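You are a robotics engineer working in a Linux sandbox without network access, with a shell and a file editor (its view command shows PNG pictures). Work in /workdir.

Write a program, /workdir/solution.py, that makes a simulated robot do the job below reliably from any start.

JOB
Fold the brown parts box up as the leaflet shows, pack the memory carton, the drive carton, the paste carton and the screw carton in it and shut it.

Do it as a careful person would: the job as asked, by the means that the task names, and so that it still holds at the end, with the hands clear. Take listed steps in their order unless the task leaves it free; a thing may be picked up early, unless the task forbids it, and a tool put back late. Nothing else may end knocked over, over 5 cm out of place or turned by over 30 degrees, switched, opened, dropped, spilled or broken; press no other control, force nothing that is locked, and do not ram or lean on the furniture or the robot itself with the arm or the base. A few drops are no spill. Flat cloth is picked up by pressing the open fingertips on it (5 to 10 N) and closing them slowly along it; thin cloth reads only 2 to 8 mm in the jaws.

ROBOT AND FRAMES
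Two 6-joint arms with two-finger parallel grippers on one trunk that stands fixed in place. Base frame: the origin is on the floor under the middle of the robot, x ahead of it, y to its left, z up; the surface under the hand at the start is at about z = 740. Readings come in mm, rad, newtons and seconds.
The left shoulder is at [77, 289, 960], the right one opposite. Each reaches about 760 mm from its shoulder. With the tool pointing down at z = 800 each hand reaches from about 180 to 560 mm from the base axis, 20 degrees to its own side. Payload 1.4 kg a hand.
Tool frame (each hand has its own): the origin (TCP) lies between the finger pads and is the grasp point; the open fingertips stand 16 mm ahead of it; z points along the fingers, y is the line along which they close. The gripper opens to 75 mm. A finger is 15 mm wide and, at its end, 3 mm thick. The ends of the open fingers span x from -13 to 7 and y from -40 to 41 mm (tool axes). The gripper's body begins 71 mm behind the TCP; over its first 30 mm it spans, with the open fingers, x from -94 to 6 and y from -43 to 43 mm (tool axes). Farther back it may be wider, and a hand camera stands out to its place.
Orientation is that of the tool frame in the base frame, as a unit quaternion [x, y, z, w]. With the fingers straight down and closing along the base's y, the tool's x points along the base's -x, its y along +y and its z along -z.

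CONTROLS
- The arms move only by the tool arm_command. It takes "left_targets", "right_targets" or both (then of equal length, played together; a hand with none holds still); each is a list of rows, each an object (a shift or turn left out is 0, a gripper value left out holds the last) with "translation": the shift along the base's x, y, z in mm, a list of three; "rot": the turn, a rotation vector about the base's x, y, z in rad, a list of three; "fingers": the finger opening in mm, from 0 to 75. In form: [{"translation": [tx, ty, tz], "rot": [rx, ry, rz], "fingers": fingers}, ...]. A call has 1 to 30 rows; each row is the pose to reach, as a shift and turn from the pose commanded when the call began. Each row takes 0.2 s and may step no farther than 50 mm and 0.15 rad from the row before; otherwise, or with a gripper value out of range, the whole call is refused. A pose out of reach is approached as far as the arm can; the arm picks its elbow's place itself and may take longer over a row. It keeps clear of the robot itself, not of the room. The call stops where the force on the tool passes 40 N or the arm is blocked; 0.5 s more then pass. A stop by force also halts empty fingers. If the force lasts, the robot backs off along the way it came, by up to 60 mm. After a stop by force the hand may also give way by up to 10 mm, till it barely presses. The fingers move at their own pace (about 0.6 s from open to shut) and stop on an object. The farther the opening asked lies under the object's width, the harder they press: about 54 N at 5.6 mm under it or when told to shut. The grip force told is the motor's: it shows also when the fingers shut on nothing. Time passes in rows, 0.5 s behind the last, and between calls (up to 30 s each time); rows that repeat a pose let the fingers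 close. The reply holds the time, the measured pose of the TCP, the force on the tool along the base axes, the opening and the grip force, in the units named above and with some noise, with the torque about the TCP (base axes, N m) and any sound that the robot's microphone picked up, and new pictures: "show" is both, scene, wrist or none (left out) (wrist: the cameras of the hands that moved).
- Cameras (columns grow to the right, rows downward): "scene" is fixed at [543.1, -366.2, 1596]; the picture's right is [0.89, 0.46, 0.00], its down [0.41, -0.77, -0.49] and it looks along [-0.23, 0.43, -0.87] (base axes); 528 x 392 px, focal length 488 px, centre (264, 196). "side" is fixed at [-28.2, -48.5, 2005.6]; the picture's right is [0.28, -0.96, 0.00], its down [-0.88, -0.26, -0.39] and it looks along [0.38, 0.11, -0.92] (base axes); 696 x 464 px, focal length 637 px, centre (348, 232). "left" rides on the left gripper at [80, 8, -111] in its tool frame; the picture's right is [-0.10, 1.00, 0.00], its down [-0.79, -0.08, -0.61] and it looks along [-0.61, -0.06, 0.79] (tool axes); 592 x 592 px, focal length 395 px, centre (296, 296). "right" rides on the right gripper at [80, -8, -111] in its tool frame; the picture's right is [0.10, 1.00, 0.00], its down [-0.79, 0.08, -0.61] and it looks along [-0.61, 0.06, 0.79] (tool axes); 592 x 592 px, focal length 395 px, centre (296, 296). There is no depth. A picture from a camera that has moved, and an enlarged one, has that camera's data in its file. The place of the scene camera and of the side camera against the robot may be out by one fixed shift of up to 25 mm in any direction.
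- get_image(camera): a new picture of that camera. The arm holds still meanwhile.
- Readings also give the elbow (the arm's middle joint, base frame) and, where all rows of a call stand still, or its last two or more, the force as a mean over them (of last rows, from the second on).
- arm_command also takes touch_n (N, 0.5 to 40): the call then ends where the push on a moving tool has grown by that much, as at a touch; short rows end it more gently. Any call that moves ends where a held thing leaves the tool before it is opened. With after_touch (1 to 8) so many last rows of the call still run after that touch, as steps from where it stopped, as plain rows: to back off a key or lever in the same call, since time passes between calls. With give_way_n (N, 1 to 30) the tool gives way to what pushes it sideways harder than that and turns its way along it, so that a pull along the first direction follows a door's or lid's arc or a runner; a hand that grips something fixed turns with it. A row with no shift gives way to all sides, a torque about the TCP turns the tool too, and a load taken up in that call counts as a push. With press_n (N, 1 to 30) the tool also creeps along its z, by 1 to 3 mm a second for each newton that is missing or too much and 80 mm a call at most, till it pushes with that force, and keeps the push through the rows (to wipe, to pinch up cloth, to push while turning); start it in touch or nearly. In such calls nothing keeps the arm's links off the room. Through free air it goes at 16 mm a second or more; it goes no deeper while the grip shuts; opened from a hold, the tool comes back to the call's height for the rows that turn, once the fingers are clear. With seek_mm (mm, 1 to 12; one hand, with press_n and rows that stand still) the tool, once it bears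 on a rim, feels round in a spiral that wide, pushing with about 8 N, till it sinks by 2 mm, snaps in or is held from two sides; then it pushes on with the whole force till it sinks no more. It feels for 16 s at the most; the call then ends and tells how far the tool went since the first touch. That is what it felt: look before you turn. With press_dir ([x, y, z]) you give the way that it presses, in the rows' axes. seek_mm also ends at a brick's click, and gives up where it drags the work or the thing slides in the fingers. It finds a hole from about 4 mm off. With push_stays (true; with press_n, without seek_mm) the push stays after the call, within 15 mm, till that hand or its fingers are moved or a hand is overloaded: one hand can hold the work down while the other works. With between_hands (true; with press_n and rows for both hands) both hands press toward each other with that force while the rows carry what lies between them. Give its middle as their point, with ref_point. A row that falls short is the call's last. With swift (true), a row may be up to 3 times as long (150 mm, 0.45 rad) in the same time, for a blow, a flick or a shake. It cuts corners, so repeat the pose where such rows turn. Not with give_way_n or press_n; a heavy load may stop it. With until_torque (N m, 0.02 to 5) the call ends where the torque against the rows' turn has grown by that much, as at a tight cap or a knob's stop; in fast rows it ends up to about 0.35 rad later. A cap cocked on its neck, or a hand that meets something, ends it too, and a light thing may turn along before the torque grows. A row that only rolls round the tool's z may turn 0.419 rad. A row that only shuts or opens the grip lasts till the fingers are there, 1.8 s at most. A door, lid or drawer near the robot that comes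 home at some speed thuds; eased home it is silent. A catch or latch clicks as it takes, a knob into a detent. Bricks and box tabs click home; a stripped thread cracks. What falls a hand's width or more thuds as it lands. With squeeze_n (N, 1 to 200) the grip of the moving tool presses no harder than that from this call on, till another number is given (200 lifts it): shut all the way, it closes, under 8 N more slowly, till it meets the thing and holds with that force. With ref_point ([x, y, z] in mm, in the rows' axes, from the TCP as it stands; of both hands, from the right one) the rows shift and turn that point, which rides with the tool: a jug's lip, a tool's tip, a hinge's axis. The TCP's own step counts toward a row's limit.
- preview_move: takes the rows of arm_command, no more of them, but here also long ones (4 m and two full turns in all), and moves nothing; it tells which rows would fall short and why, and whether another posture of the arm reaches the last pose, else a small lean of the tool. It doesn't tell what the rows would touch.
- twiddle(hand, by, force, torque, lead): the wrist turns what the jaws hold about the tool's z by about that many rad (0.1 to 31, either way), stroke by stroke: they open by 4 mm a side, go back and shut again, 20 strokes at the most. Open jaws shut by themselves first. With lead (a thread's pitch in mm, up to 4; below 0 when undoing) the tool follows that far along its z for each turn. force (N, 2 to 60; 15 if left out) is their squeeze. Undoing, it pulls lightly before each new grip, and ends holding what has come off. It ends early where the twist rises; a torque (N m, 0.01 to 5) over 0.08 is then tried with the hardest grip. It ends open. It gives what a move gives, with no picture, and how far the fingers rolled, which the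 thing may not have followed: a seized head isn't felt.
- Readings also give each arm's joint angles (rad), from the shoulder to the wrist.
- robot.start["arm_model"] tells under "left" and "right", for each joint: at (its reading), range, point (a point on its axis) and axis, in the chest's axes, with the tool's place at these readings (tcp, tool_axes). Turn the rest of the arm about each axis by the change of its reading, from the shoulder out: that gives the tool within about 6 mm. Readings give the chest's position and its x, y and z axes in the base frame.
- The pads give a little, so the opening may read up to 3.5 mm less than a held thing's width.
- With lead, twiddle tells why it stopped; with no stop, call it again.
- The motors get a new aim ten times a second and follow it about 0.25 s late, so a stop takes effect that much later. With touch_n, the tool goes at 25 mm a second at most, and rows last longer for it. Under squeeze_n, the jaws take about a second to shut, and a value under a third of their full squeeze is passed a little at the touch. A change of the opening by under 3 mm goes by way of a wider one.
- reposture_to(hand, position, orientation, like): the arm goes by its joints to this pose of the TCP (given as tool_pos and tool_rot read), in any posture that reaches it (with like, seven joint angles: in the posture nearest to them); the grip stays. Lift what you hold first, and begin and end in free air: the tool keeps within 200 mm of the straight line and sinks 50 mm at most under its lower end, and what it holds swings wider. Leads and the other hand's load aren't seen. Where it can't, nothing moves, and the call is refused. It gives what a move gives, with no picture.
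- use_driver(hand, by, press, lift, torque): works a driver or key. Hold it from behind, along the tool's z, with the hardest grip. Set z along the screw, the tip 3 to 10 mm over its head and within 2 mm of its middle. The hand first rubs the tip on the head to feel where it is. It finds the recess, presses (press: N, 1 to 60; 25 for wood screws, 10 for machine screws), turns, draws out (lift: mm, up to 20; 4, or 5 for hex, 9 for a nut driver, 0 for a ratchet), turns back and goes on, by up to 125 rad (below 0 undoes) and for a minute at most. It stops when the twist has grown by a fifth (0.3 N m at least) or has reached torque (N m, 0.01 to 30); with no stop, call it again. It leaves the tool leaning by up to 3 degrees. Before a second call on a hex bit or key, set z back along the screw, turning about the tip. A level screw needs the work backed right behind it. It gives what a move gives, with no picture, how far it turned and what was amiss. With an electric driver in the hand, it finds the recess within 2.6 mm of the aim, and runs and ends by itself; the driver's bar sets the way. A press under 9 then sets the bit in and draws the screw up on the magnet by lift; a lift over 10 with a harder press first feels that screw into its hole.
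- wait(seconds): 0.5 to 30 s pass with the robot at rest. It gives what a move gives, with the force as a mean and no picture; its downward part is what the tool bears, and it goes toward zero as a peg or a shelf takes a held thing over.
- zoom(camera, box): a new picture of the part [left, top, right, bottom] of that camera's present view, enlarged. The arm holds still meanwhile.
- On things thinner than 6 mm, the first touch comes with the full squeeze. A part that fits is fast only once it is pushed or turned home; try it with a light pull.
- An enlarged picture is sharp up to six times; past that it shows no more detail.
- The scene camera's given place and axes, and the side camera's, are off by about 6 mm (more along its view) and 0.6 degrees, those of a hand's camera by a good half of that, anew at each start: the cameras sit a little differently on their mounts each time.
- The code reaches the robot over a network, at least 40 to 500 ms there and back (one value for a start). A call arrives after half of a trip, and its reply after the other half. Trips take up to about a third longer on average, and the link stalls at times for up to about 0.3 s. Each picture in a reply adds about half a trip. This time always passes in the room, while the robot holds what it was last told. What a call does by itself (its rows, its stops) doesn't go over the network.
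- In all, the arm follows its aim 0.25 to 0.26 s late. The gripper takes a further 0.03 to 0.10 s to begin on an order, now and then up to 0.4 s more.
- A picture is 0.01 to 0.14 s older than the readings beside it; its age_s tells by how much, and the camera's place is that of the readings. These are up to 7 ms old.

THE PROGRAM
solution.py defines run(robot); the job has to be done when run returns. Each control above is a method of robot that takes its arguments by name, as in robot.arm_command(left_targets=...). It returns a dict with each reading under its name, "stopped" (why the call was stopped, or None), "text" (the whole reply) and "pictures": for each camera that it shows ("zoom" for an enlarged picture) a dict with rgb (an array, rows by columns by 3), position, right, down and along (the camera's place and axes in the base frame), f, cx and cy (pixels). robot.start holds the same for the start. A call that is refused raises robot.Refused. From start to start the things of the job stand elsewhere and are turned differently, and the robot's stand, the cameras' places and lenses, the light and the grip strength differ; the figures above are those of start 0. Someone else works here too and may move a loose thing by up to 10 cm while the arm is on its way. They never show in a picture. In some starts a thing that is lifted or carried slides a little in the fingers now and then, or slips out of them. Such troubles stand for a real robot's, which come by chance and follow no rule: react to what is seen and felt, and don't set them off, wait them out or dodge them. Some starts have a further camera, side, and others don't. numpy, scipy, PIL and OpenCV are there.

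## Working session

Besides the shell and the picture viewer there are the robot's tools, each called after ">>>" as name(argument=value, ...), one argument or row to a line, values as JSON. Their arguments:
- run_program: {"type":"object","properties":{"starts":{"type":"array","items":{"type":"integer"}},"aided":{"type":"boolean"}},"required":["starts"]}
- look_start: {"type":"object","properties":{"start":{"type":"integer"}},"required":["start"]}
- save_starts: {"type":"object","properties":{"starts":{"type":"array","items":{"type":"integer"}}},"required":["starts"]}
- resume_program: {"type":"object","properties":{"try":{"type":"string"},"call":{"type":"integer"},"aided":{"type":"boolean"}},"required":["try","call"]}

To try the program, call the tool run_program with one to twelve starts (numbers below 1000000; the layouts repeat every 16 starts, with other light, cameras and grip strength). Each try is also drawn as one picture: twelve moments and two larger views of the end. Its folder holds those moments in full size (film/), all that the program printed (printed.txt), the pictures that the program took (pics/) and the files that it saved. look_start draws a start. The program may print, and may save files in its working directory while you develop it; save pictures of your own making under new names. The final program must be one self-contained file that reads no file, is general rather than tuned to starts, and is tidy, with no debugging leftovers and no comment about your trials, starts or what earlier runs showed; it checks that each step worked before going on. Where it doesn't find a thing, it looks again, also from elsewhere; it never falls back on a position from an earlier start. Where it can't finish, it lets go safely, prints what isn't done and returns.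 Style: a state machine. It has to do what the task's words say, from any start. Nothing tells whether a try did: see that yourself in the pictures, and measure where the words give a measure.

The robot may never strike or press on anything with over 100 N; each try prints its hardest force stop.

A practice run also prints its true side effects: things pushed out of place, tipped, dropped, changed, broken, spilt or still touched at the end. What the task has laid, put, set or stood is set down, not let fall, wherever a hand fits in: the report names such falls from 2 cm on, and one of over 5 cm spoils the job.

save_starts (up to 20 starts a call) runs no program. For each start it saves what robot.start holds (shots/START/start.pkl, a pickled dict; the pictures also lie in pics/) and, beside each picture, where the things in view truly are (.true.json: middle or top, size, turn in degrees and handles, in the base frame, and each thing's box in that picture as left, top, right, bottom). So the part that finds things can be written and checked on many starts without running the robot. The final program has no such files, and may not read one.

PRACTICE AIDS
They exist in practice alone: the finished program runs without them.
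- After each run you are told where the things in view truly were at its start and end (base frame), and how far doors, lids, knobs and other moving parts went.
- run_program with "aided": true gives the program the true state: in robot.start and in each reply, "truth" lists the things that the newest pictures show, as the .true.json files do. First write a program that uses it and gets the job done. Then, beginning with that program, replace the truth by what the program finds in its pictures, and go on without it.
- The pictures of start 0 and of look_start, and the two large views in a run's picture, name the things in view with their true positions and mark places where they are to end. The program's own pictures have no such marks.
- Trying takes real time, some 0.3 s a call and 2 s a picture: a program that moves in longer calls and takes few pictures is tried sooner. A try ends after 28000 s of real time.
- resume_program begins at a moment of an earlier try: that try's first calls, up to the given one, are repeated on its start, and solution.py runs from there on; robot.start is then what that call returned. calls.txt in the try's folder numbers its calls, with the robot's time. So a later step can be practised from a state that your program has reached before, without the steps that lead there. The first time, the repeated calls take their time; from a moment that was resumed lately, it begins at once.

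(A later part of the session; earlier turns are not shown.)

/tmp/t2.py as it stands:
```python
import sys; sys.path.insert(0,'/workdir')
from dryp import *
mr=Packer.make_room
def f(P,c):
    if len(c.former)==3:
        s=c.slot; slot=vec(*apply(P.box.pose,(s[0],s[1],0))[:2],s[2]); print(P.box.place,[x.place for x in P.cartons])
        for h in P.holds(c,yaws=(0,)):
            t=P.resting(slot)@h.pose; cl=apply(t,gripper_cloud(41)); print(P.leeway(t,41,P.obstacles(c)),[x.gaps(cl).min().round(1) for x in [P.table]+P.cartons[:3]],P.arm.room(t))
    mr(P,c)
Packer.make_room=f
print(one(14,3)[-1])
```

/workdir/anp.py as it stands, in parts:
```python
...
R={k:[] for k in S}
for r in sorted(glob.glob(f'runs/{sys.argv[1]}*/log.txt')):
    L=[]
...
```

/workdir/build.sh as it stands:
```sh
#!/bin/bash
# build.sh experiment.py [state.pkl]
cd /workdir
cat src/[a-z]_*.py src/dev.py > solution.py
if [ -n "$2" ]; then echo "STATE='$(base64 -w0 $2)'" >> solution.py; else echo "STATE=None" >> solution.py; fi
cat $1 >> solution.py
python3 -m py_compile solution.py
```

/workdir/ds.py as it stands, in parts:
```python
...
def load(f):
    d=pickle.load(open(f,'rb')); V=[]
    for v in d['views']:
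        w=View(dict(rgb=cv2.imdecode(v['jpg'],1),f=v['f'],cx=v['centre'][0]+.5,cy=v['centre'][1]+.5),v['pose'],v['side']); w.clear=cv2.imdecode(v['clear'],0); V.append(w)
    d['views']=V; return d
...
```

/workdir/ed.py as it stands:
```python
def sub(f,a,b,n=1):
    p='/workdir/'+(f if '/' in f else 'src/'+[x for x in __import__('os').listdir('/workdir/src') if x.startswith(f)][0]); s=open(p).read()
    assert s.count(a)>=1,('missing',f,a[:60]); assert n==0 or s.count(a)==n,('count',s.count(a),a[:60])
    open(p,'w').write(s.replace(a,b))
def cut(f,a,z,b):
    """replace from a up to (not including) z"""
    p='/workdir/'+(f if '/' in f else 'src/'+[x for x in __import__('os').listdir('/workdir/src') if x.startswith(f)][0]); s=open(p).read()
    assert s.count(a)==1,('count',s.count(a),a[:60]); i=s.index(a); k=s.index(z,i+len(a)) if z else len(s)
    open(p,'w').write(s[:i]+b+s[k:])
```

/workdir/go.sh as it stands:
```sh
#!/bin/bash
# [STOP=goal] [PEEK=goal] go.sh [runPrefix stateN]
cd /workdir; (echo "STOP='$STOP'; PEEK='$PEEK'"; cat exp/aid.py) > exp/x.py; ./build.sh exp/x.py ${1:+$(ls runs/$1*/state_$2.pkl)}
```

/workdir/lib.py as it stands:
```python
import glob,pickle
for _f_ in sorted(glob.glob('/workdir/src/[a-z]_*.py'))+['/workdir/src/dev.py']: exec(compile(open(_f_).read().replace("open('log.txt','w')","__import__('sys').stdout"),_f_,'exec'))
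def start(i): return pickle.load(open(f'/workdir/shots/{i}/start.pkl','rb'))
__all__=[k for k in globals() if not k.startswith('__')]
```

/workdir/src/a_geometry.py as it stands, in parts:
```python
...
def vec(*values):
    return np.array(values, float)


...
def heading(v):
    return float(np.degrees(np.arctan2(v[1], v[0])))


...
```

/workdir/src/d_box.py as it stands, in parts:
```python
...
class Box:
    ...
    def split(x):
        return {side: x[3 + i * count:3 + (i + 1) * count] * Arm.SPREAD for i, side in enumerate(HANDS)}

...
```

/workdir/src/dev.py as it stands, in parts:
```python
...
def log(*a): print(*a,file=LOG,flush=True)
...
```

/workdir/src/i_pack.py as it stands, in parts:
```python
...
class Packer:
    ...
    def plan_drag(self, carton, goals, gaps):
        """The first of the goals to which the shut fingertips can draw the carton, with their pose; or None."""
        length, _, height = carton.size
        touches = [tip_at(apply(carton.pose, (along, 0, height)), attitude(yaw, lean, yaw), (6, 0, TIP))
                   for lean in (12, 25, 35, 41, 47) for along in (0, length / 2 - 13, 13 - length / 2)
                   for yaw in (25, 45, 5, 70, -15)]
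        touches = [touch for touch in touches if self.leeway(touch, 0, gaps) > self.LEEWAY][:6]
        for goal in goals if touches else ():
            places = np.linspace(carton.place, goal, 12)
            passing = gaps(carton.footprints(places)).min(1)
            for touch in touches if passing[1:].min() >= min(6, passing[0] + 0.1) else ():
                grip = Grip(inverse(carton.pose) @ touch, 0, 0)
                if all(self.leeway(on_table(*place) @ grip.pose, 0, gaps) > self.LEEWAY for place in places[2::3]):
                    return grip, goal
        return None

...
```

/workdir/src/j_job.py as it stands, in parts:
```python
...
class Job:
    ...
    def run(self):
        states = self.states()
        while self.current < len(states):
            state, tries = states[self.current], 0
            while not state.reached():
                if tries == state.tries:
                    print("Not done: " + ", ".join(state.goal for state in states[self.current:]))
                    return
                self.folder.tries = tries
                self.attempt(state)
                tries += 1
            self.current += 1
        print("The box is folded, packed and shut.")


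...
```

```bash
cd /workdir && sed -i 's/len(c.former)==3/c.name[0]=="s" and c.place[0]<400 and not hasattr(c,"x")/; s/        s=c.slot;/        c.x=1; print(c.former); s=c.slot;/' /tmp/t2.py; OMP_NUM_THREADS=1 python3 /tmp/t2.py; grep -n "former" src/*.py
```

```text
!!! stuck []
src/f_table.py:41:        self.former = []  # the places from which it has been moved
src/i_pack.py:102:        ways = [np.linalg.norm((places - former)[:, :2], axis=1) for former in [carton.place] + carton.former]
src/i_pack.py:117:                carton.former.append(carton.place)
src/i_pack.py:128:        fresh = [other for other in others if distance(other) < 130 and len(other.former) < len(carton.former)]
```

```bash
cd /workdir && cat /tmp/t2.py; sed -i 's/print(one(14,3)\[-1\])/print(one(14,3))/' /tmp/t2.py; OMP_NUM_THREADS=1 python3 /tmp/t2.py
```

```text
import sys; sys.path.insert(0,'/workdir')
from dryp import *
mr=Packer.make_room
def f(P,c):
    if c.name[0]=="s" and c.place[0]<400 and not hasattr(c,"x"):
        c.x=1; print(c.former); s=c.slot; slot=vec(*apply(P.box.pose,(s[0],s[1],0))[:2],s[2]); print(P.box.place,[x.place for x in P.cartons])
        for h in P.holds(c,yaws=(0,)):
            t=P.resting(slot)@h.pose; cl=apply(t,gripper_cloud(41)); print(P.leeway(t,41,P.obstacles(c)),[x.gaps(cl).min().round(1) for x in [P.table]+P.cartons[:3]],P.arm.room(t))
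    mr(P,c)
Packer.make_room=f
print(one(14,3)[-1])
(14, 395, '6s', '|', 't.memy-0l10[40,9]', 't.driy90l20[31,5]', 'd.scr(477,-190,136)y5l25', 't.scr(417,-180,270)y90l10[20,29]', 't.scr(477,-210,0)y-0l10[19,12]', 't.scr(393,-180,0)y-0l10[8,14]', 't.scr(453,-190,0)y-0l10[10,27]', 't.scr(369,-180,0)y-0l10[26,14]', 't.scr(297,-180,90)y90l10[10,19]', 't.scr(453,-210,270)y90l0[12,11]', 't.scr(345,-180,180)y-0l0[8,15]', '!!! stuck []')
```

```bash
cd /workdir && python3 - <<'E'
from ed import *
sub('i_','''                   for lean in (12, 25, 35, 41, 47) for along in (0, length / 2 - 13, 13 - length / 2)
                   for yaw in (25, 45, 5, 70, -15)]''','''                   for lean in (12, 25, 35, 41, 47, 52) for along in (0, length / 2 - 13, 13 - length / 2)
                   for yaw in heading(carton.place - self.arm.base) + vec(5, 25, -15, 50, -35)]''')
E
python3 - <<'E'
import pickle,numpy as np
L=pickle.load(open('/workdir/layouts.pkl','rb'))
for i in range(16): print(i,[(k[:3],int(np.hypot(v['centre'][0]-77,v['centre'][1]+289))) for k,v in L[i].items() if 'carton' in k],end='; ')
E
(OMP_NUM_THREADS=1 python3 dryp.py "[1,2,5]" > /tmp/a & OMP_NUM_THREADS=1 python3 dryp.py "[3,4,6]" >/tmp/b; wait; cat /tmp/a /tmp/b) | sed 's/\[[0-9,-]*\]//g' | cut -c1-330
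```

```text
0 [('mem', 384), ('dri', 380), ('pas', 508), ('scr', 569)]; 1 [('mem', 567), ('dri', 336), ('pas', 375), ('scr', 454)]; 2 [('mem', 515), ('dri', 358), ('pas', 438), ('scr', 508)]; 3 [('mem', 504), ('dri', 603), ('pas', 520), ('scr', 369)]; 4 [('mem', 333), ('dri', 544), ('pas', 455), ('scr', 257)]; 5 [('mem', 602), ('dri', 418), ('pas', 407), ('scr', 504)]; 6 [('mem', 577), ('dri', 397), ('pas', 651), ('scr', 637)]; 7 [('mem', 403), ('dri', 493), ('pas', 610), ('scr', 527)]; 8 [('mem', 316), ('dri', 360), ('pas', 486), ('scr', 527)]; 9 [('mem', 380), ('dri', 416), ('pas', 484), ('scr', 503)]; 10 [('mem', 342), ('dri', 417), ('pas', 581), ('scr', 434)]; 11 [('mem', 501), ('dri', 573), ('pas', 403), ('scr', 611)]; 12 [('mem', 362), ('dri', 379), ('pas', 295), ('scr', 468)]; 13 [('mem', 262), ('dri', 485), ('pas', 308), ('scr', 486)]; 14 [('mem', 324), ('dri', 404), ('pas', 610), ('scr', 523)]; 15 [('mem', 332), ('dri', 436), ('pas', 465), ('scr', 644)]; 2 14 395 15s | t.memy-0l10 t.driy90l20 d.scr(549,-160,111)y71l41 t.scr(477,-200,270)y90l10 t.scr(417,-180,270)y90l10 t.scr(345,-180,0)y-0l10 t.scr(441,-180,90)y90l10 t.scr(369,-180,270)y90l10 t.scr(297,-180,0)y-0l10 t.scr(393,-180,90)y90l10 t.scr(453,-200,270)y90l10 !!! stuck 
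6 14 395 16s | t.memy-0l10 t.driy90l20 d.scr(537,-160,208)y71l41 t.scr(477,-200,270)y90l10 t.scr(417,-180,0)y-0l10 t.scr(345,-180,0)y-0l10 t.scr(441,-180,0)y-0l10 t.scr(369,-180,0)y-0l10 t.scr(297,-180,0)y-0l10 t.scr(393,-180,90)y90l10 t.scr(453,-200,270)y90l10 !!! stuck 
```

```bash
cd /workdir; ./go.sh
```

```text
(no output)
```

>>> run_program(
  starts=[33,35,37,38,39,41,42,46],
  aided=true,
)

```text
start 33: the program ran to its end; ended at 44 s after 26 calls; force stops 0; side effects: none; picture: runs/072_start33/film.png
truly, at the start (base frame, mm): brown parts box middle [425.0, 198.0, 741.0], turned -12.0 degrees; memory carton middle [630.0, -162.0, 749.0], turned 116.0 degrees; brown parts box inside top [425.0, 200.0, 743.0], turned -12.0 degrees; drive carton middle [386.0, -157.0, 749.0], turned -82.0 degrees; paste carton middle [380.0, -68.0, 750.0], turned 5.0 degrees; screw carton middle [463.0, -50.0, 750.0], turned -73.0 degrees; thumb screw middle [333.0, -550.0, 789.0], turned -90.0 degrees; red shroud middle [375.0, -470.0, 787.0], turned -90.0 degrees; black fan middle [375.0, -506.0, 775.0], turned -90.0 degrees; thumb screw middle [417.0, -550.0, 789.0], turned -90.0 degrees; black fan middle [375.0, -434.0, 775.0], turned -90.0 degrees; thumb screw middle [333.0, -390.0, 789.0], turned -90.0 degrees; graphics card middle [371.0, -467.0, 766.0], turned -90.0 degrees; thumb screw middle [417.0, -390.0, 789.0], turned -90.0 degrees; brown parts box left front ear middle [296.0, 126.0, 741.0], turned to -0.0 degrees (shut 90.0, open 0.0); brown parts box front wall middle [405.0, 104.0, 741.0], turned to -0.0 degrees (shut 90.0, open 0.0)
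truly, at the end (base frame, mm): brown parts box middle [425.0, 198.0, 741.0], turned -12.0 degrees; memory carton middle [630.0, -162.0, 749.0], turned 116.0 degrees; brown parts box inside top [425.0, 200.0, 743.0], turned -12.0 degrees; drive carton middle [386.0, -157.0, 749.0], turned -82.0 degrees; paste carton middle [380.0, -68.0, 750.0], turned 5.0 degrees; screw carton middle [463.0, -50.0, 750.0], turned -73.0 degrees; brown parts box front wall middle [405.0, 104.0, 741.0], turned to -0.0 degrees (shut 90.0, open 0.0); brown parts box wall top middle [399.0, 76.0, 741.0], turned to -0.0 degrees (shut 90.0, open 0.0); brown parts box inner wall middle [393.0, 50.0, 741.0], turned to -0.0 degrees (shut 90.0, open 0.0); brown parts box left front ear middle [296.0, 126.0, 741.0], turned to -0.0 degrees (shut 90.0, open 0.0); brown parts box left side middle [316.0, 221.0, 741.0], turned to 0.0 degrees (shut 90.0, open 0.0); brown parts box right front ear middle [513.0, 79.0, 741.0], turned to -0.0 degrees (shut 90.0, open 0.0); brown parts box right side middle [533.0, 175.0, 741.0], turned to 0.0 degrees (shut 90.0, open 0.0); brown parts box back wall middle [445.0, 292.0, 741.0], turned to -0.0 degrees (shut 90.0, open 0.0); brown parts box left back ear middle [336.0, 315.0, 741.0], turned to 0.0 degrees (shut 90.0, open 0.0); brown parts box right back ear middle [553.0, 268.0, 741.0], turned to 0.0 degrees (shut 90.0, open 0.0)
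truly, parts that move: brown parts box left front ear turns from 90 (shut) to 0 (open) degrees: -0 at the start, -0 to -0 on the way, -0 at the end; brown parts box front wall turns from 90 (shut) to 0 (open) degrees: -0 at the start, -0 to -0 on the way, -0 at the end; brown parts box wall top turns from 90 (shut) to 0 (open) degrees: -0 at the start, -0 to -0 on the way, -0 at the end; brown parts box inner wall turns from 90 (shut) to 0 (open) degrees: -0 at the start, -0 to -0 on the way, -0 at the end; brown parts box left side turns from 90 (shut) to 0 (open) degrees: 0 at the start, 0 to 0 on the way, 0 at the end; brown parts box left back ear turns from 90 (shut) to 0 (open) degrees: 0 at the start, 0 to 0 on the way, 0 at the end; brown parts box right front ear turns from 90 (shut) to 0 (open) degrees: -0 at the start, -0 to -0 on the way, -0 at the end; brown parts box back wall turns from 90 (shut) to 0 (open) degrees: -0 at the start, -0 to -0 on the way, -0 at the end

start 35: the program ran to its end; ended at 792 s after 409 calls; force stops 0; side effects: none; picture: runs/072_start35/film.png
truly, at the start (base frame, mm): brown parts box middle [459.0, 149.0, 741.0], turned -1.0 degrees; memory carton middle [562.0, -151.0, 749.0], turned 95.0 degrees; brown parts box inside top [459.0, 151.0, 743.0], turned -1.0 degrees; drive carton middle [674.0, -203.0, 749.0], turned 27.0 degrees; paste carton middle [597.0, -272.0, 750.0], turned 3.0 degrees; screw carton middle [416.0, -141.0, 750.0], turned 48.0 degrees; brown parts box left front ear middle [346.0, 53.0, 741.0], turned to -0.0 degrees (shut 90.0, open 0.0); brown parts box left side middle [347.0, 151.0, 741.0], turned to -0.0 degrees (shut 90.0, open 0.0); yellow tray middle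 [455.0, -330.0, 752.0], turned -90.0 degrees; thumb screw middle [433.0, -440.0, 789.0], turned -90.0 degrees; brown parts box front wall middle [457.0, 53.0, 741.0], turned to -0.0 degrees (shut 90.0, open 0.0); brown parts box left back ear middle [349.0, 247.0, 741.0], turned to 0.0 degrees (shut 90.0, open 0.0); brown parts box wall top middle [457.0, 25.0, 741.0], turned to -0.0 degrees (shut 90.0, open 0.0); brown parts box inner wall middle [457.0, -2.0, 741.0], turned to 0.0 degrees (shut 90.0, open 0.0); thumb screw middle [517.0, -440.0, 789.0], turned -90.0 degrees; cracked fan middle [565.0, -335.0, 747.0], turned -82.0 degrees
truly, at the end (base frame, mm): brown parts box middle [433.0, 151.0, 741.0], turned 0.0 degrees; memory carton middle [562.0, -151.0, 749.0], turned 95.0 degrees; brown parts box inside top [433.0, 152.0, 743.0], turned 0.0 degrees; drive carton middle [674.0, -203.0, 749.0], turned 27.0 degrees; paste carton middle [597.0, -272.0, 750.0], turned 3.0 degrees; screw carton middle [416.0, -141.0, 750.0], turned 48.0 degrees; brown parts box left back ear middle [373.0, 218.0, 767.0], turned to 90.8 degrees (shut 90.0, open 0.0); brown parts box left side middle [345.0, 151.0, 766.0], turned to 87.4 degrees (shut 90.0, open 0.0); brown parts box left lid wing middle [333.0, 341.0, 742.0], turned to -0.0 degrees (shut 90.0, open 0.0); brown parts box back wall middle [433.0, 247.0, 742.0], turned to 0.3 degrees (shut 90.0, open 0.0); brown parts box lid middle [433.0, 338.0, 742.0], turned to -0.4 degrees (shut 90.0, open 0.0); brown parts box right back ear middle [493.0, 219.0, 767.0], turned to 90.1 degrees (shut 90.0, open 0.0); brown parts box left front ear middle [374.0, 82.0, 767.0], turned to 88.1 degrees (shut 90.0, open 0.0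); brown parts box wall top middle [432.0, 49.0, 784.0], turned to 33.2 degrees (shut 90.0, open 0.0); brown parts box inner wall middle [432.0, 72.0, 794.0], turned to 77.9 degrees (shut 90.0, open 0.0); brown parts box front wall middle [432.0, 64.0, 761.0], turned to 52.4 degrees (shut 90.0, open 0.0)
truly, parts that move: brown parts box left front ear turns from 90 (shut) to 0 (open) degrees: -0 at the start, -30.1 to 152.3 on the way, 88.1 at the end; brown parts box left side turns from 90 (shut) to 0 (open) degrees: -0 at the start, -0 to 147.2 on the way, 87.4 at the end; brown parts box front wall turns from 90 (shut) to 0 (open) degrees: -0 at the start, -0.3 to 90.8 on the way, 52.4 at the end; brown parts box left back ear turns from 90 (shut) to 0 (open) degrees: 0 at the start, -27 to 157.9 on the way, 90.8 at the end; brown parts box wall top turns from 90 (shut) to 0 (open) degrees: -0 at the start, -0.3 to 60.1 on the way, 33.2 at the end; brown parts box inner wall turns from 90 (shut) to 0 (open) degrees: 0 at the start, 0 to 136.8 on the way, 77.9 at the end; brown parts box back wall turns from 90 (shut) to 0 (open) degrees: -0 at the start, -0 to 0.5 on the way, 0.3 at the end; brown parts box left lid wing turns from 90 (shut) to 0 (open) degrees: 0 at the start, 0 to 0 on the way, -0 at the end

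start 37: the program ran to its end; ended at 838 s after 438 calls; force stops 0; side effects: none; picture: runs/072_start37/film.png
truly, at the start (base frame, mm): brown parts box middle [476.0, 196.0, 741.0], turned 5.0 degrees; memory carton middle [658.0, -131.0, 749.0], turned -38.0 degrees; brown parts box inside top [475.0, 198.0, 743.0], turned 5.0 degrees; drive carton middle [455.0, -109.0, 749.0], turned 174.0 degrees; paste carton middle [392.0, -31.0, 750.0], turned 144.0 degrees; screw carton middle [551.0, -116.0, 750.0], turned 126.0 degrees; thumb screw middle [383.0, -500.0, 789.0], turned -90.0 degrees; thumb screw middle [467.0, -500.0, 789.0], turned -90.0 degrees; black fan middle [425.0, -456.0, 775.0], turned -90.0 degrees; red shroud middle [425.0, -420.0, 787.0], turned -90.0 degrees; graphics card middle [421.0, -417.0, 766.0], turned -90.0 degrees; black fan middle [425.0, -384.0, 775.0], turned -90.0 degrees; thumb screw middle [383.0, -340.0, 789.0], turned -90.0 degrees; thumb screw middle [467.0, -340.0, 789.0], turned -90.0 degrees; brown parts box left side middle [365.0, 186.0, 741.0], turned to 0.0 degrees (shut 90.0, open 0.0); brown parts box left back ear middle [356.0, 281.0, 741.0], turned to 0.0 degrees (shut 90.0, open 0.0)
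truly, at the end (base frame, mm): brown parts box middle [437.0, 148.0, 741.0], turned 3.0 degrees; memory carton middle [658.0, -131.0, 749.0], turned -38.0 degrees; brown parts box inside top [437.0, 150.0, 743.0], turned 3.0 degrees; drive carton middle [455.0, -109.0, 749.0], turned 174.0 degrees; paste carton middle [370.0, -65.0, 750.0], turned -1.0 degrees; screw carton middle [551.0, -116.0, 750.0], turned 126.0 degrees; brown parts box left back ear middle [373.0, 213.0, 767.0], turned to 89.6 degrees (shut 90.0, open 0.0); brown parts box left side middle [349.0, 144.0, 766.0], turned to 87.4 degrees (shut 90.0, open 0.0); brown parts box left lid wing middle [327.0, 333.0, 742.0], turned to 0.0 degrees (shut 90.0, open 0.0); brown parts box back wall middle [432.0, 244.0, 742.0], turned to 0.3 degrees (shut 90.0, open 0.0); yellow tray middle [405.0, -230.0, 752.0], turned -90.0 degrees; brown parts box lid middle [428.0, 335.0, 742.0], turned to -0.4 degrees (shut 90.0, open 0.0); brown parts box wall top middle [442.0, 46.0, 784.0], turned to 33.3 degrees (shut 90.0, open 0.0); brown parts box right back ear middle [494.0, 218.0, 767.0], turned to 91.6 degrees (shut 90.0, open 0.0); brown parts box inner wall middle [441.0, 69.0, 795.0], turned to 76.2 degrees (shut 90.0, open 0.0); brown parts box left front ear middle [382.0, 76.0, 767.0], turned to 89.1 degrees (shut 90.0, open 0.0)
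truly, parts that move: brown parts box left side turns from 90 (shut) to 0 (open) degrees: 0 at the start, 0 to 147 on the way, 87.4 at the end; brown parts box left back ear turns from 90 (shut) to 0 (open) degrees: 0 at the start, -25.7 to 155.9 on the way, 89.6 at the end; brown parts box left front ear turns from 90 (shut) to 0 (open) degrees: -0 at the start, -29.2 to 154.5 on the way, 89.1 at the end; brown parts box left lid wing turns from 90 (shut) to 0 (open) degrees: 0 at the start, 0 to 0.1 on the way, 0 at the end; brown parts box inner wall turns from 90 (shut) to 0 (open) degrees: -0 at the start, -0 to 132.8 on the way, 76.2 at the end; brown parts box back wall turns from 90 (shut) to 0 (open) degrees: -0 at the start, -0 to 2.4 on the way, 0.3 at the end; brown parts box lid turns from 90 (shut) to 0 (open) degrees: -0 at the start, -0.4 to -0 on the way, -0.4 at the end; brown parts box front wall turns from 90 (shut) to 0 (open) degrees: -0 at the start, -0.3 to 90.8 on the way, 52.4 at the end

start 38: the program ran to its end; ended at 939 s after 450 calls; force stops 0; side effects: none; picture: runs/072_start38/film.png
truly, at the start (base frame, mm): brown parts box middle [504.0, 215.0, 741.0], turned -1.0 degrees; memory carton middle [578.0, -2.0, 749.0], turned -85.0 degrees; brown parts box inside top [504.0, 217.0, 743.0], turned -1.0 degrees; drive carton middle [429.0, -104.0, 749.0], turned 42.0 degrees; paste carton middle [681.0, -44.0, 750.0], turned 170.0 degrees; screw carton middle [702.0, -162.0, 750.0], turned 10.0 degrees; thumb screw middle [433.0, -500.0, 789.0], turned -90.0 degrees; thumb screw middle [433.0, -340.0, 789.0], turned -90.0 degrees; red shroud middle [475.0, -420.0, 787.0], turned -90.0 degrees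; black fan middle [475.0, -456.0, 775.0], turned -90.0 degrees; black fan middle [475.0, -384.0, 775.0], turned -90.0 degrees; graphics card middle [471.0, -417.0, 766.0], turned -90.0 degrees; brown parts box left front ear middle [391.0, 120.0, 741.0], turned to -0.0 degrees (shut 90.0, open 0.0); brown parts box left side middle [393.0, 217.0, 741.0], turned to 0.0 degrees (shut 90.0, open 0.0); thumb screw middle [517.0, -500.0, 789.0], turned -90.0 degrees; thumb screw middle [517.0, -340.0, 789.0], turned -90.0 degrees
truly, at the end (base frame, mm): brown parts box middle [437.0, 166.0, 741.0], turned -2.0 degrees; memory carton middle [510.0, -108.0, 749.0], turned -85.0 degrees; brown parts box inside top [437.0, 168.0, 743.0], turned -2.0 degrees; drive carton middle [429.0, -104.0, 749.0], turned 42.0 degrees; paste carton middle [681.0, -44.0, 750.0], turned 170.0 degrees; screw carton middle [702.0, -162.0, 750.0], turned 10.0 degrees; brown parts box left back ear middle [379.0, 235.0, 767.0], turned to 91.5 degrees (shut 90.0, open 0.0); brown parts box left side middle [349.0, 168.0, 766.0], turned to 87.4 degrees (shut 90.0, open 0.0); brown parts box left lid wing middle [342.0, 359.0, 742.0], turned to 0.0 degrees (shut 90.0, open 0.0); brown parts box back wall middle [440.0, 262.0, 742.0], turned to 0.1 degrees (shut 90.0, open 0.0); brown parts box left front ear middle [376.0, 98.0, 767.0], turned to 87.7 degrees (shut 90.0, open 0.0); brown parts box right back ear middle [499.0, 232.0, 767.0], turned to 91.2 degrees (shut 90.0, open 0.0); brown parts box inner wall middle [433.0, 18.0, 755.0], turned to 28.7 degrees (shut 90.0, open 0.0); brown parts box lid middle [442.0, 353.0, 742.0], turned to -0.2 degrees (shut 90.0, open 0.0); yellow tray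 middle [455.0, -230.0, 752.0], turned -90.0 degrees; brown parts box wall top middle [433.0, 42.0, 743.0], turned to -0.2 degrees (shut 90.0, open 0.0)
truly, parts that move: brown parts box left front ear turns from 90 (shut) to 0 (open) degrees: -0 at the start, -29.8 to 151.6 on the way, 87.7 at the end; brown parts box left side turns from 90 (shut) to 0 (open) degrees: 0 at the start, 0 to 147.2 on the way, 87.4 at the end; brown parts box left back ear turns from 90 (shut) to 0 (open) degrees: 0 at the start, -26.5 to 157.7 on the way, 91.5 at the end; brown parts box front wall turns from 90 (shut) to 0 (open) degrees: -0 at the start, -0.3 to 1.8 on the way, 1.6 at the end; brown parts box wall top turns from 90 (shut) to 0 (open) degrees: -0 at the start, -0.4 to 9.8 on the way, -0.2 at the end; brown parts box inner wall turns from 90 (shut) to 0 (open) degrees: -0 at the start, -0 to 54.5 on the way, 28.7 at the end; brown parts box left lid wing turns from 90 (shut) to 0 (open) degrees: 0 at the start, 0 to 0.1 on the way, 0 at the end; brown parts box back wall turns from 90 (shut) to 0 (open) degrees: -0 at the start, -0 to 0.3 on the way, 0.1 at the end

start 39: the program ran to its end; ended at 41 s after 25 calls; force stops 0; side effects: none; picture: runs/072_start39/film.png
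truly, at the start (base frame, mm): brown parts box middle [470.0, 292.0, 741.0], turned -2.0 degrees; memory carton middle [410.0, -62.0, 749.0], turned 116.0 degrees; brown parts box inside top [470.0, 294.0, 743.0], turned -2.0 degrees; drive carton middle [405.0, 80.0, 749.0], turned 30.0 degrees; paste carton middle [587.0, 46.0, 750.0], turned 2.0 degrees; screw carton middle [567.0, -95.0, 750.0], turned 63.0 degrees; thumb screw middle [383.0, -450.0, 789.0], turned -90.0 degrees; brown parts box left front ear middle [355.0, 199.0, 741.0], turned to -0.0 degrees (shut 90.0, open 0.0); brown parts box left side middle [359.0, 297.0, 741.0], turned to 0.0 degrees (shut 90.0, open 0.0); thumb screw middle [383.0, -290.0, 789.0], turned -90.0 degrees; red shroud middle [425.0, -370.0, 787.0], turned -90.0 degrees; black fan middle [425.0, -406.0, 775.0], turned -90.0 degrees; black fan middle [425.0, -334.0, 775.0], turned -90.0 degrees; thumb screw middle [467.0, -450.0, 789.0], turned -90.0 degrees; graphics card middle [421.0, -367.0, 766.0], turned -90.0 degrees; brown parts box left back ear middle [363.0, 392.0, 741.0], turned to 0.0 degrees (shut 90.0, open 0.0)
truly, at the end (base frame, mm): brown parts box middle [470.0, 292.0, 741.0], turned -2.0 degrees; memory carton middle [410.0, -62.0, 749.0], turned 116.0 degrees; brown parts box inside top [470.0, 294.0, 743.0], turned -2.0 degrees; drive carton middle [405.0, 80.0, 749.0], turned 30.0 degrees; paste carton middle [587.0, 46.0, 750.0], turned 2.0 degrees; screw carton middle [567.0, -95.0, 750.0], turned 63.0 degrees; brown parts box left front ear middle [355.0, 199.0, 741.0], turned to -0.0 degrees (shut 90.0, open 0.0); brown parts box inner wall middle [464.0, 141.0, 741.0], turned to -0.0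 degrees (shut 90.0, open 0.0); brown parts box wall top middle [465.0, 168.0, 741.0], turned to -0.0 degrees (shut 90.0, open 0.0); brown parts box front wall middle [466.0, 196.0, 741.0], turned to -0.0 degrees (shut 90.0, open 0.0); brown parts box left side middle [359.0, 297.0, 741.0], turned to 0.0 degrees (shut 90.0, open 0.0); brown parts box right front ear middle [577.0, 190.0, 741.0], turned to -0.0 degrees (shut 90.0, open 0.0); brown parts box left back ear middle [363.0, 392.0, 741.0], turned to 0.0 degrees (shut 90.0, open 0.0); brown parts box right side middle [581.0, 288.0, 741.0], turned to 0.0 degrees (shut 90.0, open 0.0); yellow tray middle [405.0, -180.0, 752.0], turned -90.0 degrees; brown parts box back wall middle [474.0, 388.0, 741.0], turned to -0.0 degrees (shut 90.0, open 0.0)
truly, parts that move: brown parts box left front ear turns from 90 (shut) to 0 (open) degrees: -0 at the start, -0 to -0 on the way, -0 at the end; brown parts box left side turns from 90 (shut) to 0 (open) degrees: 0 at the start, 0 to 0 on the way, 0 at the end; brown parts box left back ear turns from 90 (shut) to 0 (open) degrees: 0 at the start, 0 to 0 on the way, 0 at the end; brown parts box front wall turns from 90 (shut) to 0 (open) degrees: -0 at the start, -0 to -0 on the way, -0 at the end; brown parts box wall top turns from 90 (shut) to 0 (open) degrees: -0 at the start, -0 to -0 on the way, -0 at the end; brown parts box inner wall turns from 90 (shut) to 0 (open) degrees: -0 at the start, -0 to -0 on the way, -0 at the end; brown parts box back wall turns from 90 (shut) to 0 (open) degrees: -0 at the start, -0 to -0 on the way, -0 at the end; brown parts box left lid wing turns from 90 (shut) to 0 (open) degrees: 0 at the start, 0 to 0 on the way, 0 at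 the end

start 41: the program ran to its end; ended at 48 s after 29 calls; force stops 0; side effects: none; picture: runs/072_start41/film.png
truly, at the start (base frame, mm): brown parts box middle [435.0, 215.0, 741.0], turned 8.0 degrees; memory carton middle [308.0, 13.0, 749.0], turned 118.0 degrees; brown parts box inside top [434.0, 217.0, 743.0], turned 8.0 degrees; drive carton middle [399.0, -25.0, 749.0], turned -86.0 degrees; paste carton middle [490.0, -35.0, 750.0], turned -128.0 degrees; screw carton middle [554.0, -127.0, 750.0], turned 116.0 degrees; thumb screw middle [333.0, -450.0, 789.0], turned -90.0 degrees; thumb screw middle [417.0, -450.0, 789.0], turned -90.0 degrees; black fan middle [375.0, -406.0, 775.0], turned -90.0 degrees; red shroud middle [375.0, -370.0, 787.0], turned -90.0 degrees; brown parts box left side middle [325.0, 200.0, 741.0], turned to 0.0 degrees (shut 90.0, open 0.0); graphics card middle [371.0, -367.0, 766.0], turned -90.0 degrees; black fan middle [375.0, -334.0, 775.0], turned -90.0 degrees; brown parts box left front ear middle [338.0, 104.0, 741.0], turned to -0.0 degrees (shut 90.0, open 0.0); thumb screw middle [333.0, -290.0, 789.0], turned -90.0 degrees; brown parts box front wall middle [448.0, 120.0, 741.0], turned to -0.0 degrees (shut 90.0, open 0.0)
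truly, at the end (base frame, mm): brown parts box middle [435.0, 215.0, 741.0], turned 8.0 degrees; memory carton middle [308.0, 13.0, 749.0], turned 118.0 degrees; brown parts box inside top [434.0, 217.0, 743.0], turned 8.0 degrees; drive carton middle [399.0, -25.0, 749.0], turned -86.0 degrees; paste carton middle [490.0, -35.0, 750.0], turned -128.0 degrees; screw carton middle [554.0, -127.0, 750.0], turned 116.0 degrees; brown parts box left back ear middle [312.0, 295.0, 741.0], turned to 0.0 degrees (shut 90.0, open 0.0); yellow tray middle [355.0, -180.0, 752.0], turned -90.0 degrees; brown parts box left side middle [325.0, 200.0, 741.0], turned to 0.0 degrees (shut 90.0, open 0.0); thumb screw middle [333.0, -290.0, 789.0], turned -90.0 degrees; brown parts box back wall middle [422.0, 311.0, 741.0], turned to -0.0 degrees (shut 90.0, open 0.0); thumb screw middle [417.0, -290.0, 789.0], turned -90.0 degrees; brown parts box left lid wing middle [309.0, 390.0, 741.0], turned to 0.0 degrees (shut 90.0, open 0.0); cracked fan middle [465.0, -185.0, 747.0], turned -82.0 degrees; brown parts box left front ear middle [338.0, 104.0, 741.0], turned to -0.0 degrees (shut 90.0, open 0.0); brown parts box lid middle [409.0, 401.0, 741.0], turned to -0.0 degrees (shut 90.0, open 0.0)
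truly, parts that move: brown parts box left side turns from 90 (shut) to 0 (open) degrees: 0 at the start, 0 to 0 on the way, 0 at the end; brown parts box left front ear turns from 90 (shut) to 0 (open) degrees: -0 at the start, -0 to -0 on the way, -0 at the end; brown parts box front wall turns from 90 (shut) to 0 (open) degrees: -0 at the start, -0 to -0 on the way, -0 at the end; brown parts box left back ear turns from 90 (shut) to 0 (open) degrees: 0 at the start, 0 to 0 on the way, 0 at the end; brown parts box wall top turns from 90 (shut) to 0 (open) degrees: -0 at the start, -0 to -0 on the way, -0 at the end; brown parts box back wall turns from 90 (shut) to 0 (open) degrees: -0 at the start, -0 to -0 on the way, -0 at the end; brown parts box inner wall turns from 90 (shut) to 0 (open) degrees: -0 at the start, -0 to -0 on the way, -0 at the end; brown parts box left lid wing turns from 90 (shut) to 0 (open) degrees: 0 at the start, 0 to 0 on the way, 0 at the end
  return _methods._mean(a, axis=axis, dtype=dtype,
  ret = ret.dtype.type(ret / rcount)

start 42: the program ran to its end; ended at 53 s after 29 calls; force stops 0; side effects: none; picture: runs/072_start42/film.png
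truly, at the start (base frame, mm): brown parts box middle [424.0, 255.0, 741.0], turned 21.0 degrees; memory carton middle [305.0, -34.0, 749.0], turned 63.0 degrees; brown parts box inside top [424.0, 257.0, 743.0], turned 21.0 degrees; drive carton middle [414.0, -43.0, 749.0], turned -150.0 degrees; paste carton middle [578.0, 6.0, 750.0], turned -7.0 degrees; screw carton middle [347.0, 51.0, 750.0], turned 163.0 degrees; thumb screw middle [417.0, -450.0, 789.0], turned -90.0 degrees; thumb screw middle [333.0, -450.0, 789.0], turned -90.0 degrees; black fan middle [375.0, -406.0, 775.0], turned -90.0 degrees; red shroud middle [375.0, -370.0, 787.0], turned -90.0 degrees; black fan middle [375.0, -334.0, 775.0], turned -90.0 degrees; graphics card middle [371.0, -367.0, 766.0], turned -90.0 degrees; thumb screw middle [417.0, -290.0, 789.0], turned -90.0 degrees; thumb screw middle [333.0, -290.0, 789.0], turned -90.0 degrees; brown parts box left side middle [320.0, 216.0, 741.0], turned to 0.0 degrees (shut 90.0, open 0.0); brown parts box left back ear middle [286.0, 305.0, 741.0], turned to 0.0 degrees (shut 90.0, open 0.0)
truly, at the end (base frame, mm): brown parts box middle [424.0, 255.0, 741.0], turned 21.0 degrees; memory carton middle [305.0, -34.0, 749.0], turned 63.0 degrees; brown parts box inside top [424.0, 257.0, 743.0], turned 21.0 degrees; drive carton middle [414.0, -43.0, 749.0], turned -150.0 degrees; paste carton middle [578.0, 6.0, 750.0], turned -7.0 degrees; screw carton middle [347.0, 51.0, 750.0], turned 163.0 degrees; brown parts box left side middle [320.0, 216.0, 741.0], turned to 0.0 degrees (shut 90.0, open 0.0); brown parts box left back ear middle [286.0, 305.0, 741.0], turned to 0.0 degrees (shut 90.0, open 0.0); yellow tray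 middle [355.0, -180.0, 752.0], turned -90.0 degrees; thumb screw middle [333.0, -290.0, 789.0], turned -90.0 degrees; brown parts box back wall middle [390.0, 345.0, 741.0], turned to -0.0 degrees (shut 90.0, open 0.0); thumb screw middle [417.0, -290.0, 789.0], turned -90.0 degrees; brown parts box left front ear middle [355.0, 125.0, 741.0], turned to -0.0 degrees (shut 90.0, open 0.0); brown parts box left lid wing middle [262.0, 397.0, 741.0], turned to 0.0 degrees (shut 90.0, open 0.0); cracked fan middle [465.0, -185.0, 747.0], turned -82.0 degrees; brown parts box front wall middle [459.0, 165.0, 741.0], turned to -0.0 degrees (shut 90.0, open 0.0)
truly, parts that move: brown parts box left side turns from 90 (shut) to 0 (open) degrees: 0 at the start, 0 to 0 on the way, 0 at the end; brown parts box left back ear turns from 90 (shut) to 0 (open) degrees: 0 at the start, 0 to 0 on the way, 0 at the end; brown parts box back wall turns from 90 (shut) to 0 (open) degrees: -0 at the start, -0 to -0 on the way, -0 at the end; brown parts box left front ear turns from 90 (shut) to 0 (open) degrees: -0 at the start, -0 to -0 on the way, -0 at the end; brown parts box front wall turns from 90 (shut) to 0 (open) degrees: -0 at the start, -0 to -0 on the way, -0 at the end; brown parts box left lid wing turns from 90 (shut) to 0 (open) degrees: 0 at the start, 0 to 0 on the way, 0 at the end; brown parts box wall top turns from 90 (shut) to 0 (open) degrees: -0 at the start, -0 to -0 on the way, -0 at the end; brown parts box right side turns from 90 (shut) to 0 (open) degrees: 0 at the start, 0 to 0 on the way, 0 at the end
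  return _methods._mean(a, axis=axis, dtype=dtype,
  ret = ret.dtype.type(ret / rcount)

start 46: the program ran to its end; ended at 293 s after 175 calls; force stops 7, the hardest at 41 N; side effects: none; picture: runs/072_start46/film.png
truly, at the start (base frame, mm): brown parts box middle [393.0, 107.0, 741.0], turned 16.0 degrees; memory carton middle [365.0, -139.0, 749.0], turned -69.0 degrees; brown parts box inside top [392.0, 108.0, 743.0], turned 16.0 degrees; drive carton middle [461.0, -161.0, 749.0], turned -144.0 degrees; paste carton middle [653.0, -88.0, 750.0], turned -156.0 degrees; screw carton middle [567.0, -104.0, 750.0], turned 167.0 degrees; yellow tray middle [355.0, -280.0, 752.0], turned -90.0 degrees; cracked fan middle [465.0, -285.0, 747.0], turned -82.0 degrees; brown parts box inner wall middle [436.0, -39.0, 741.0], turned to -0.0 degrees (shut 90.0, open 0.0); brown parts box left front ear middle [314.0, -18.0, 741.0], turned to -0.0 degrees (shut 90.0, open 0.0); thumb screw middle [333.0, -390.0, 789.0], turned -90.0 degrees; brown parts box left side middle [286.0, 75.0, 741.0], turned to 0.0 degrees (shut 90.0, open 0.0); thumb screw middle [417.0, -390.0, 789.0], turned -90.0 degrees; brown parts box wall top middle [428.0, -12.0, 741.0], turned to -0.0 degrees (shut 90.0, open 0.0); brown parts box left back ear middle [259.0, 167.0, 741.0], turned to 0.0 degrees (shut 90.0, open 0.0); brown parts box front wall middle [420.0, 14.0, 741.0], turned to -0.0 degrees (shut 90.0, open 0.0)
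truly, at the end (base frame, mm): brown parts box middle [388.0, 145.0, 742.0], turned 14.0 degrees; memory carton middle [365.0, -139.0, 749.0], turned -69.0 degrees; brown parts box inside top [388.0, 147.0, 743.0], turned 14.0 degrees; drive carton middle [461.0, -161.0, 749.0], turned -144.0 degrees; paste carton middle [653.0, -88.0, 750.0], turned -156.0 degrees; screw carton middle [567.0, -104.0, 750.0], turned 167.0 degrees; brown parts box back wall middle [366.0, 239.0, 742.0], turned to -0.0 degrees (shut 90.0, open 0.0); brown parts box lid middle [344.0, 327.0, 741.0], turned to 0.0 degrees (shut 90.0, open 0.0); brown parts box left back ear middle [258.0, 212.0, 742.0], turned to 0.1 degrees (shut 90.0, open 0.0); brown parts box left lid wing middle [246.0, 307.0, 742.0], turned to 0.4 degrees (shut 90.0, open 0.0); brown parts box left front ear middle [303.0, 25.0, 742.0], turned to 0.0 degrees (shut 90.0, open 0.0); brown parts box lid flap middle [324.0, 412.0, 742.0], turned to 0.2 degrees (shut 90.0, open 0.0); brown parts box left side middle [280.0, 119.0, 742.0], turned to 0.2 degrees (shut 90.0, open 0.0); brown parts box right lid wing middle [441.0, 354.0, 742.0], turned to 0.3 degrees (shut 90.0, open 0.0); brown parts box right back ear middle [474.0, 264.0, 742.0], turned to 0.1 degrees (shut 90.0, open 0.0); brown parts box inner wall middle [424.0, -2.0, 741.0], turned to 0.1 degrees (shut 90.0, open 0.0)
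truly, parts that move: brown parts box inner wall turns from 90 (shut) to 0 (open) degrees: -0 at the start, -0 to 0.2 on the way, 0.1 at the end; brown parts box left front ear turns from 90 (shut) to 0 (open) degrees: -0 at the start, -0 to -0 on the way, 0 at the end; brown parts box left side turns from 90 (shut) to 0 (open) degrees: 0 at the start, 0 to 0.2 on the way, 0.2 at the end; brown parts box wall top turns from 90 (shut) to 0 (open) degrees: -0 at the start, -0.1 to -0 on the way, -0.1 at the end; brown parts box left back ear turns from 90 (shut) to 0 (open) degrees: 0 at the start, 0 to 0.1 on the way, 0.1 at the end; brown parts box front wall turns from 90 (shut) to 0 (open) degrees: -0 at the start, -0.1 to 0.1 on the way, 0 at the end; brown parts box back wall turns from 90 (shut) to 0 (open) degrees: -0 at the start, -0.1 to 0.1 on the way, -0 at the end; brown parts box left lid wing turns from 90 (shut) to 0 (open) degrees: 0 at the start, 0 to 0.4 on the way, 0.4 at the end
```

```bash
cd /workdir; cat > sum.sh <<'E'
#!/bin/bash
# compact summary of a batch: sum.sh 069 [from call]
cd /workdir; python3 - $@ <<'P'
import sys,glob,re
first=int(sys.argv[2]) if len(sys.argv)>2 else 0
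for r in sorted(glob.glob(f'runs/{sys.argv[1]}*/log.txt')):
    print('==',r.split('/')[1],end=' '); old={}; t=0; n=0; last=''; Q=[]
    for l in open(r):
        m=re.match(r'#(\d+) (\d+)s (.*) -> \[(.*?)\] (.*)',l)
        if m:
            n=int(m[1]); a=dict(x.split('=') for x in m[5].split() if '=' in x); p=[float(x) for x in m[4].split()]; tr=dict(x.split('~') for x in m[5].split() if '~' in x)
            ch=[f'{k}{a.get(k,0)}'+(f'~{tr[k]}' if k in tr else '') for k in {**a,**old,**tr} if k not in'p@t' and (abs(int(a.get(k,0))-int(old.get(k,0)))>3 or k in tr and abs(int(tr[k])-int(old.get('t',{}).get(k,999)))>2)]
            if max(abs(x-y)*w for x,y,w in zip(p,old.get('p',(0,0,0)),(1,1,2)))>4: ch.append('@%.0f,%.0f,%.0f'%tuple(p))
            if '@' in tr: ch.append('~'+tr['@'])
            old=dict(a,p=p,t=tr); t=m[2]; Q+=re.findall(r' q(\S+)',l)
            if n>=first: print(f"{m[1]}{m[3][:2]}:{','.join(ch)}",end=' ')
        elif n>=first and (l.startswith(('While','Not done','The box','   !','mem')) or 'Error' in l):
            s=re.sub('While trying to .*?:','W:',l.strip())[:80 if l[0]!='N' else 40]
            if s[-30:]!=last: print('['+s+']',end=' ')
            last=s[-30:]
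    print(t,'s q',min(Q,default=0),max(Q,default=0))
P
E
./sum.sh 072; grep -A12 Traceback runs/072_start33/log.txt | tail -3; tail -8 runs/072_start41/log.txt
```

```text
== 072_start33 [!#24 right hand out of reach, approached as far as the arm can: row 3 (row 3: th] [W: a move of the right hand was cut short] [!#26 right hand out of reach, approached as far as the arm can: row 3 (row 3: th] [mem 160 cpu 2.354190064] 0 s q 0 0
== 072_start35 44fi:@458,150,-0 55la:@439,150,-1 91me: 105lo:IW2~8 121lo:FW5~-0,LID-4,IW0~12 135lo:IW4~17 152lo:IW8~21,RF0 168lo:LS16~12,LF-3~-0,LB-4~0 183lo:RS9,@431,153,-1 201ra:LS88,LF-14,LB-14 219ra:RS88,RF-16,RB-15 235fo:LS78,LB90 251fo:RS80,RB90 267fo:LF89 283fo:RF92 305ra:LS88,RS88,FW23,IW-6~21 [!#312 stopped in row 9 (right hand): the held thing left the tool; the commanded] 333ro:RF79,FW50~52,WT41~31,IW66~78,LID0 361ro:LF93~88,WT41~34 385ro:WT50~29,IW55~78 409ro:LF95~88,WT54~33 [Not done: roll in the inner wall, lock t] [mem 228 cpu 47.284697613] 791 s q 0.43 0.54
== 072_start37 44fi:@477,193,6 59cl: 70la:@443,158,4 86la:@441,151,2 123me: 137lo:IW0~7 154lo:IW4~13 169lo:IW5~18 185lo:LS13 199lo:RS10 217ra:LS86,LF-14,LB-11 235ra:RS88,RF-13,RB-12 251fo:LS80,LB90 267fo:RS79,RB92 283fo:LF93~90 299fo:RF92 321ra:LS88,RS87,LF94~89,FW18 [!#328 stopped in row 9 (right hand): the held thing left the tool; the commanded] 354ro:FW49,WT38~32,IW64~76,@436,145,2 381ro: 409ro: 438ro:RF78 [Not done: roll in the inner wall, lock t] [mem 239 cpu 48.449726052] 837 s q 0.40 0.55
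== 072_start38 44fi:@504,210,-1 57cl: 68la:@445,160,-4 84la:@438,152,-1 120me:LS4,LB-4 134lo:IW0~7 149lo:IW0~11 163lo:LB-5~0,IW0~16 178lo:IW0~20 195lo:IW2~24 209lo:IW6~28 224lo:LS17~13,LF-4~-0 238lo:RS10,IW14~28 256ra:LS86,LF-13,LB-12 274ra:RS90,RF-14,RB-12,LID0 290fo:LS80,LB92 306fo:RS81,RB91 322fo:LF87 338fo:RF98 360ra:LS88,RS90,RF92 378ra:IW25,FW0 396ra: 414ra: 432ra:LF87 450ra: [Not done: raise the front wall, roll in ] [mem 236 cpu 56.87390221] 937 s q 0.41 0.61
== 072_start39 [!#24 right hand out of reach, approached as far as the arm can: row 5 (row 5: th] [W: a move of the right hand was cut short] [!#25 left hand out of reach, approached as far as the arm can: row 2 (row 2: the] [mem 160 cpu 2.464195887] 0 s q 0 0
== 072_start41 [!#24 right hand out of reach, approached as far as the arm can: row 5 (row 5: th] [W: a move of the right hand was cut short] [ValueError: zero-dimensional arrays cannot be concatenated] [mem 160 cpu 2.441123534] 0 s q 0 0
== 072_start42 [!#24 right hand out of reach, approached as far as the arm can: row 5 (row 5: th] [W: a move of the right hand was cut short] [ValueError: zero-dimensional arrays cannot be concatenated] [mem 160 cpu 2.40838729] 0 s q 0 0
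== 072_start46 45fi:@389,100,17 56la:@391,143,18 [!#64 stopped in row 8 (left hand): the force on the tool passed its limit at 41 ] [W: a move of the left and right hand was cut short] 73la: [!#81 stopped in row 7 (left hand): the force on the tool passed its limit at 41 ] [W: a move of the left and right hand was cut short] 90la: [!#98 stopped in row 7 (left hand): the force on the tool passed its limit at 40 ] [W: a move of the left and right hand was cut short] 107la: [!#115 stopped in row 7 (left hand): the force on the tool passed its limit at 40] [W: a move of the left and right hand was cut short] 124la: [!#132 stopped in row 7 (left hand): the force on the tool passed its limit at 41] [W: a move of the left and right hand was cut short] 141la: [!#149 stopped in row 6 (left hand): the force on the tool passed its limit at 41] [W: a move of the left and right hand was cut short] 158la: [!#166 stopped in row 6 (left hand): the force on the tool passed its limit at 40] [W: a move of the left and right hand was cut short] 175la: [Not done: lay the blank straight, measur] [mem 296 cpu 81.963523008] 292 s q 0.45 0.48
  File "solution.py", line 1860, in attempt
    self.let_go()
    ~~~~~~~~~~~^^
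    self.shift(reach, swing)
    ~~~~~~~~~~^^^^^^^^^^^^^^
  File "solution.py", line 841, in shift
    self.places = [places[np.concatenate(scores).argmax()]] * len(self.views)
                          ~~~~~~~~~~~~~~^^^^^^^^
ValueError: zero-dimensional arrays cannot be concatenated

mem 160 cpu 2.441123534
```

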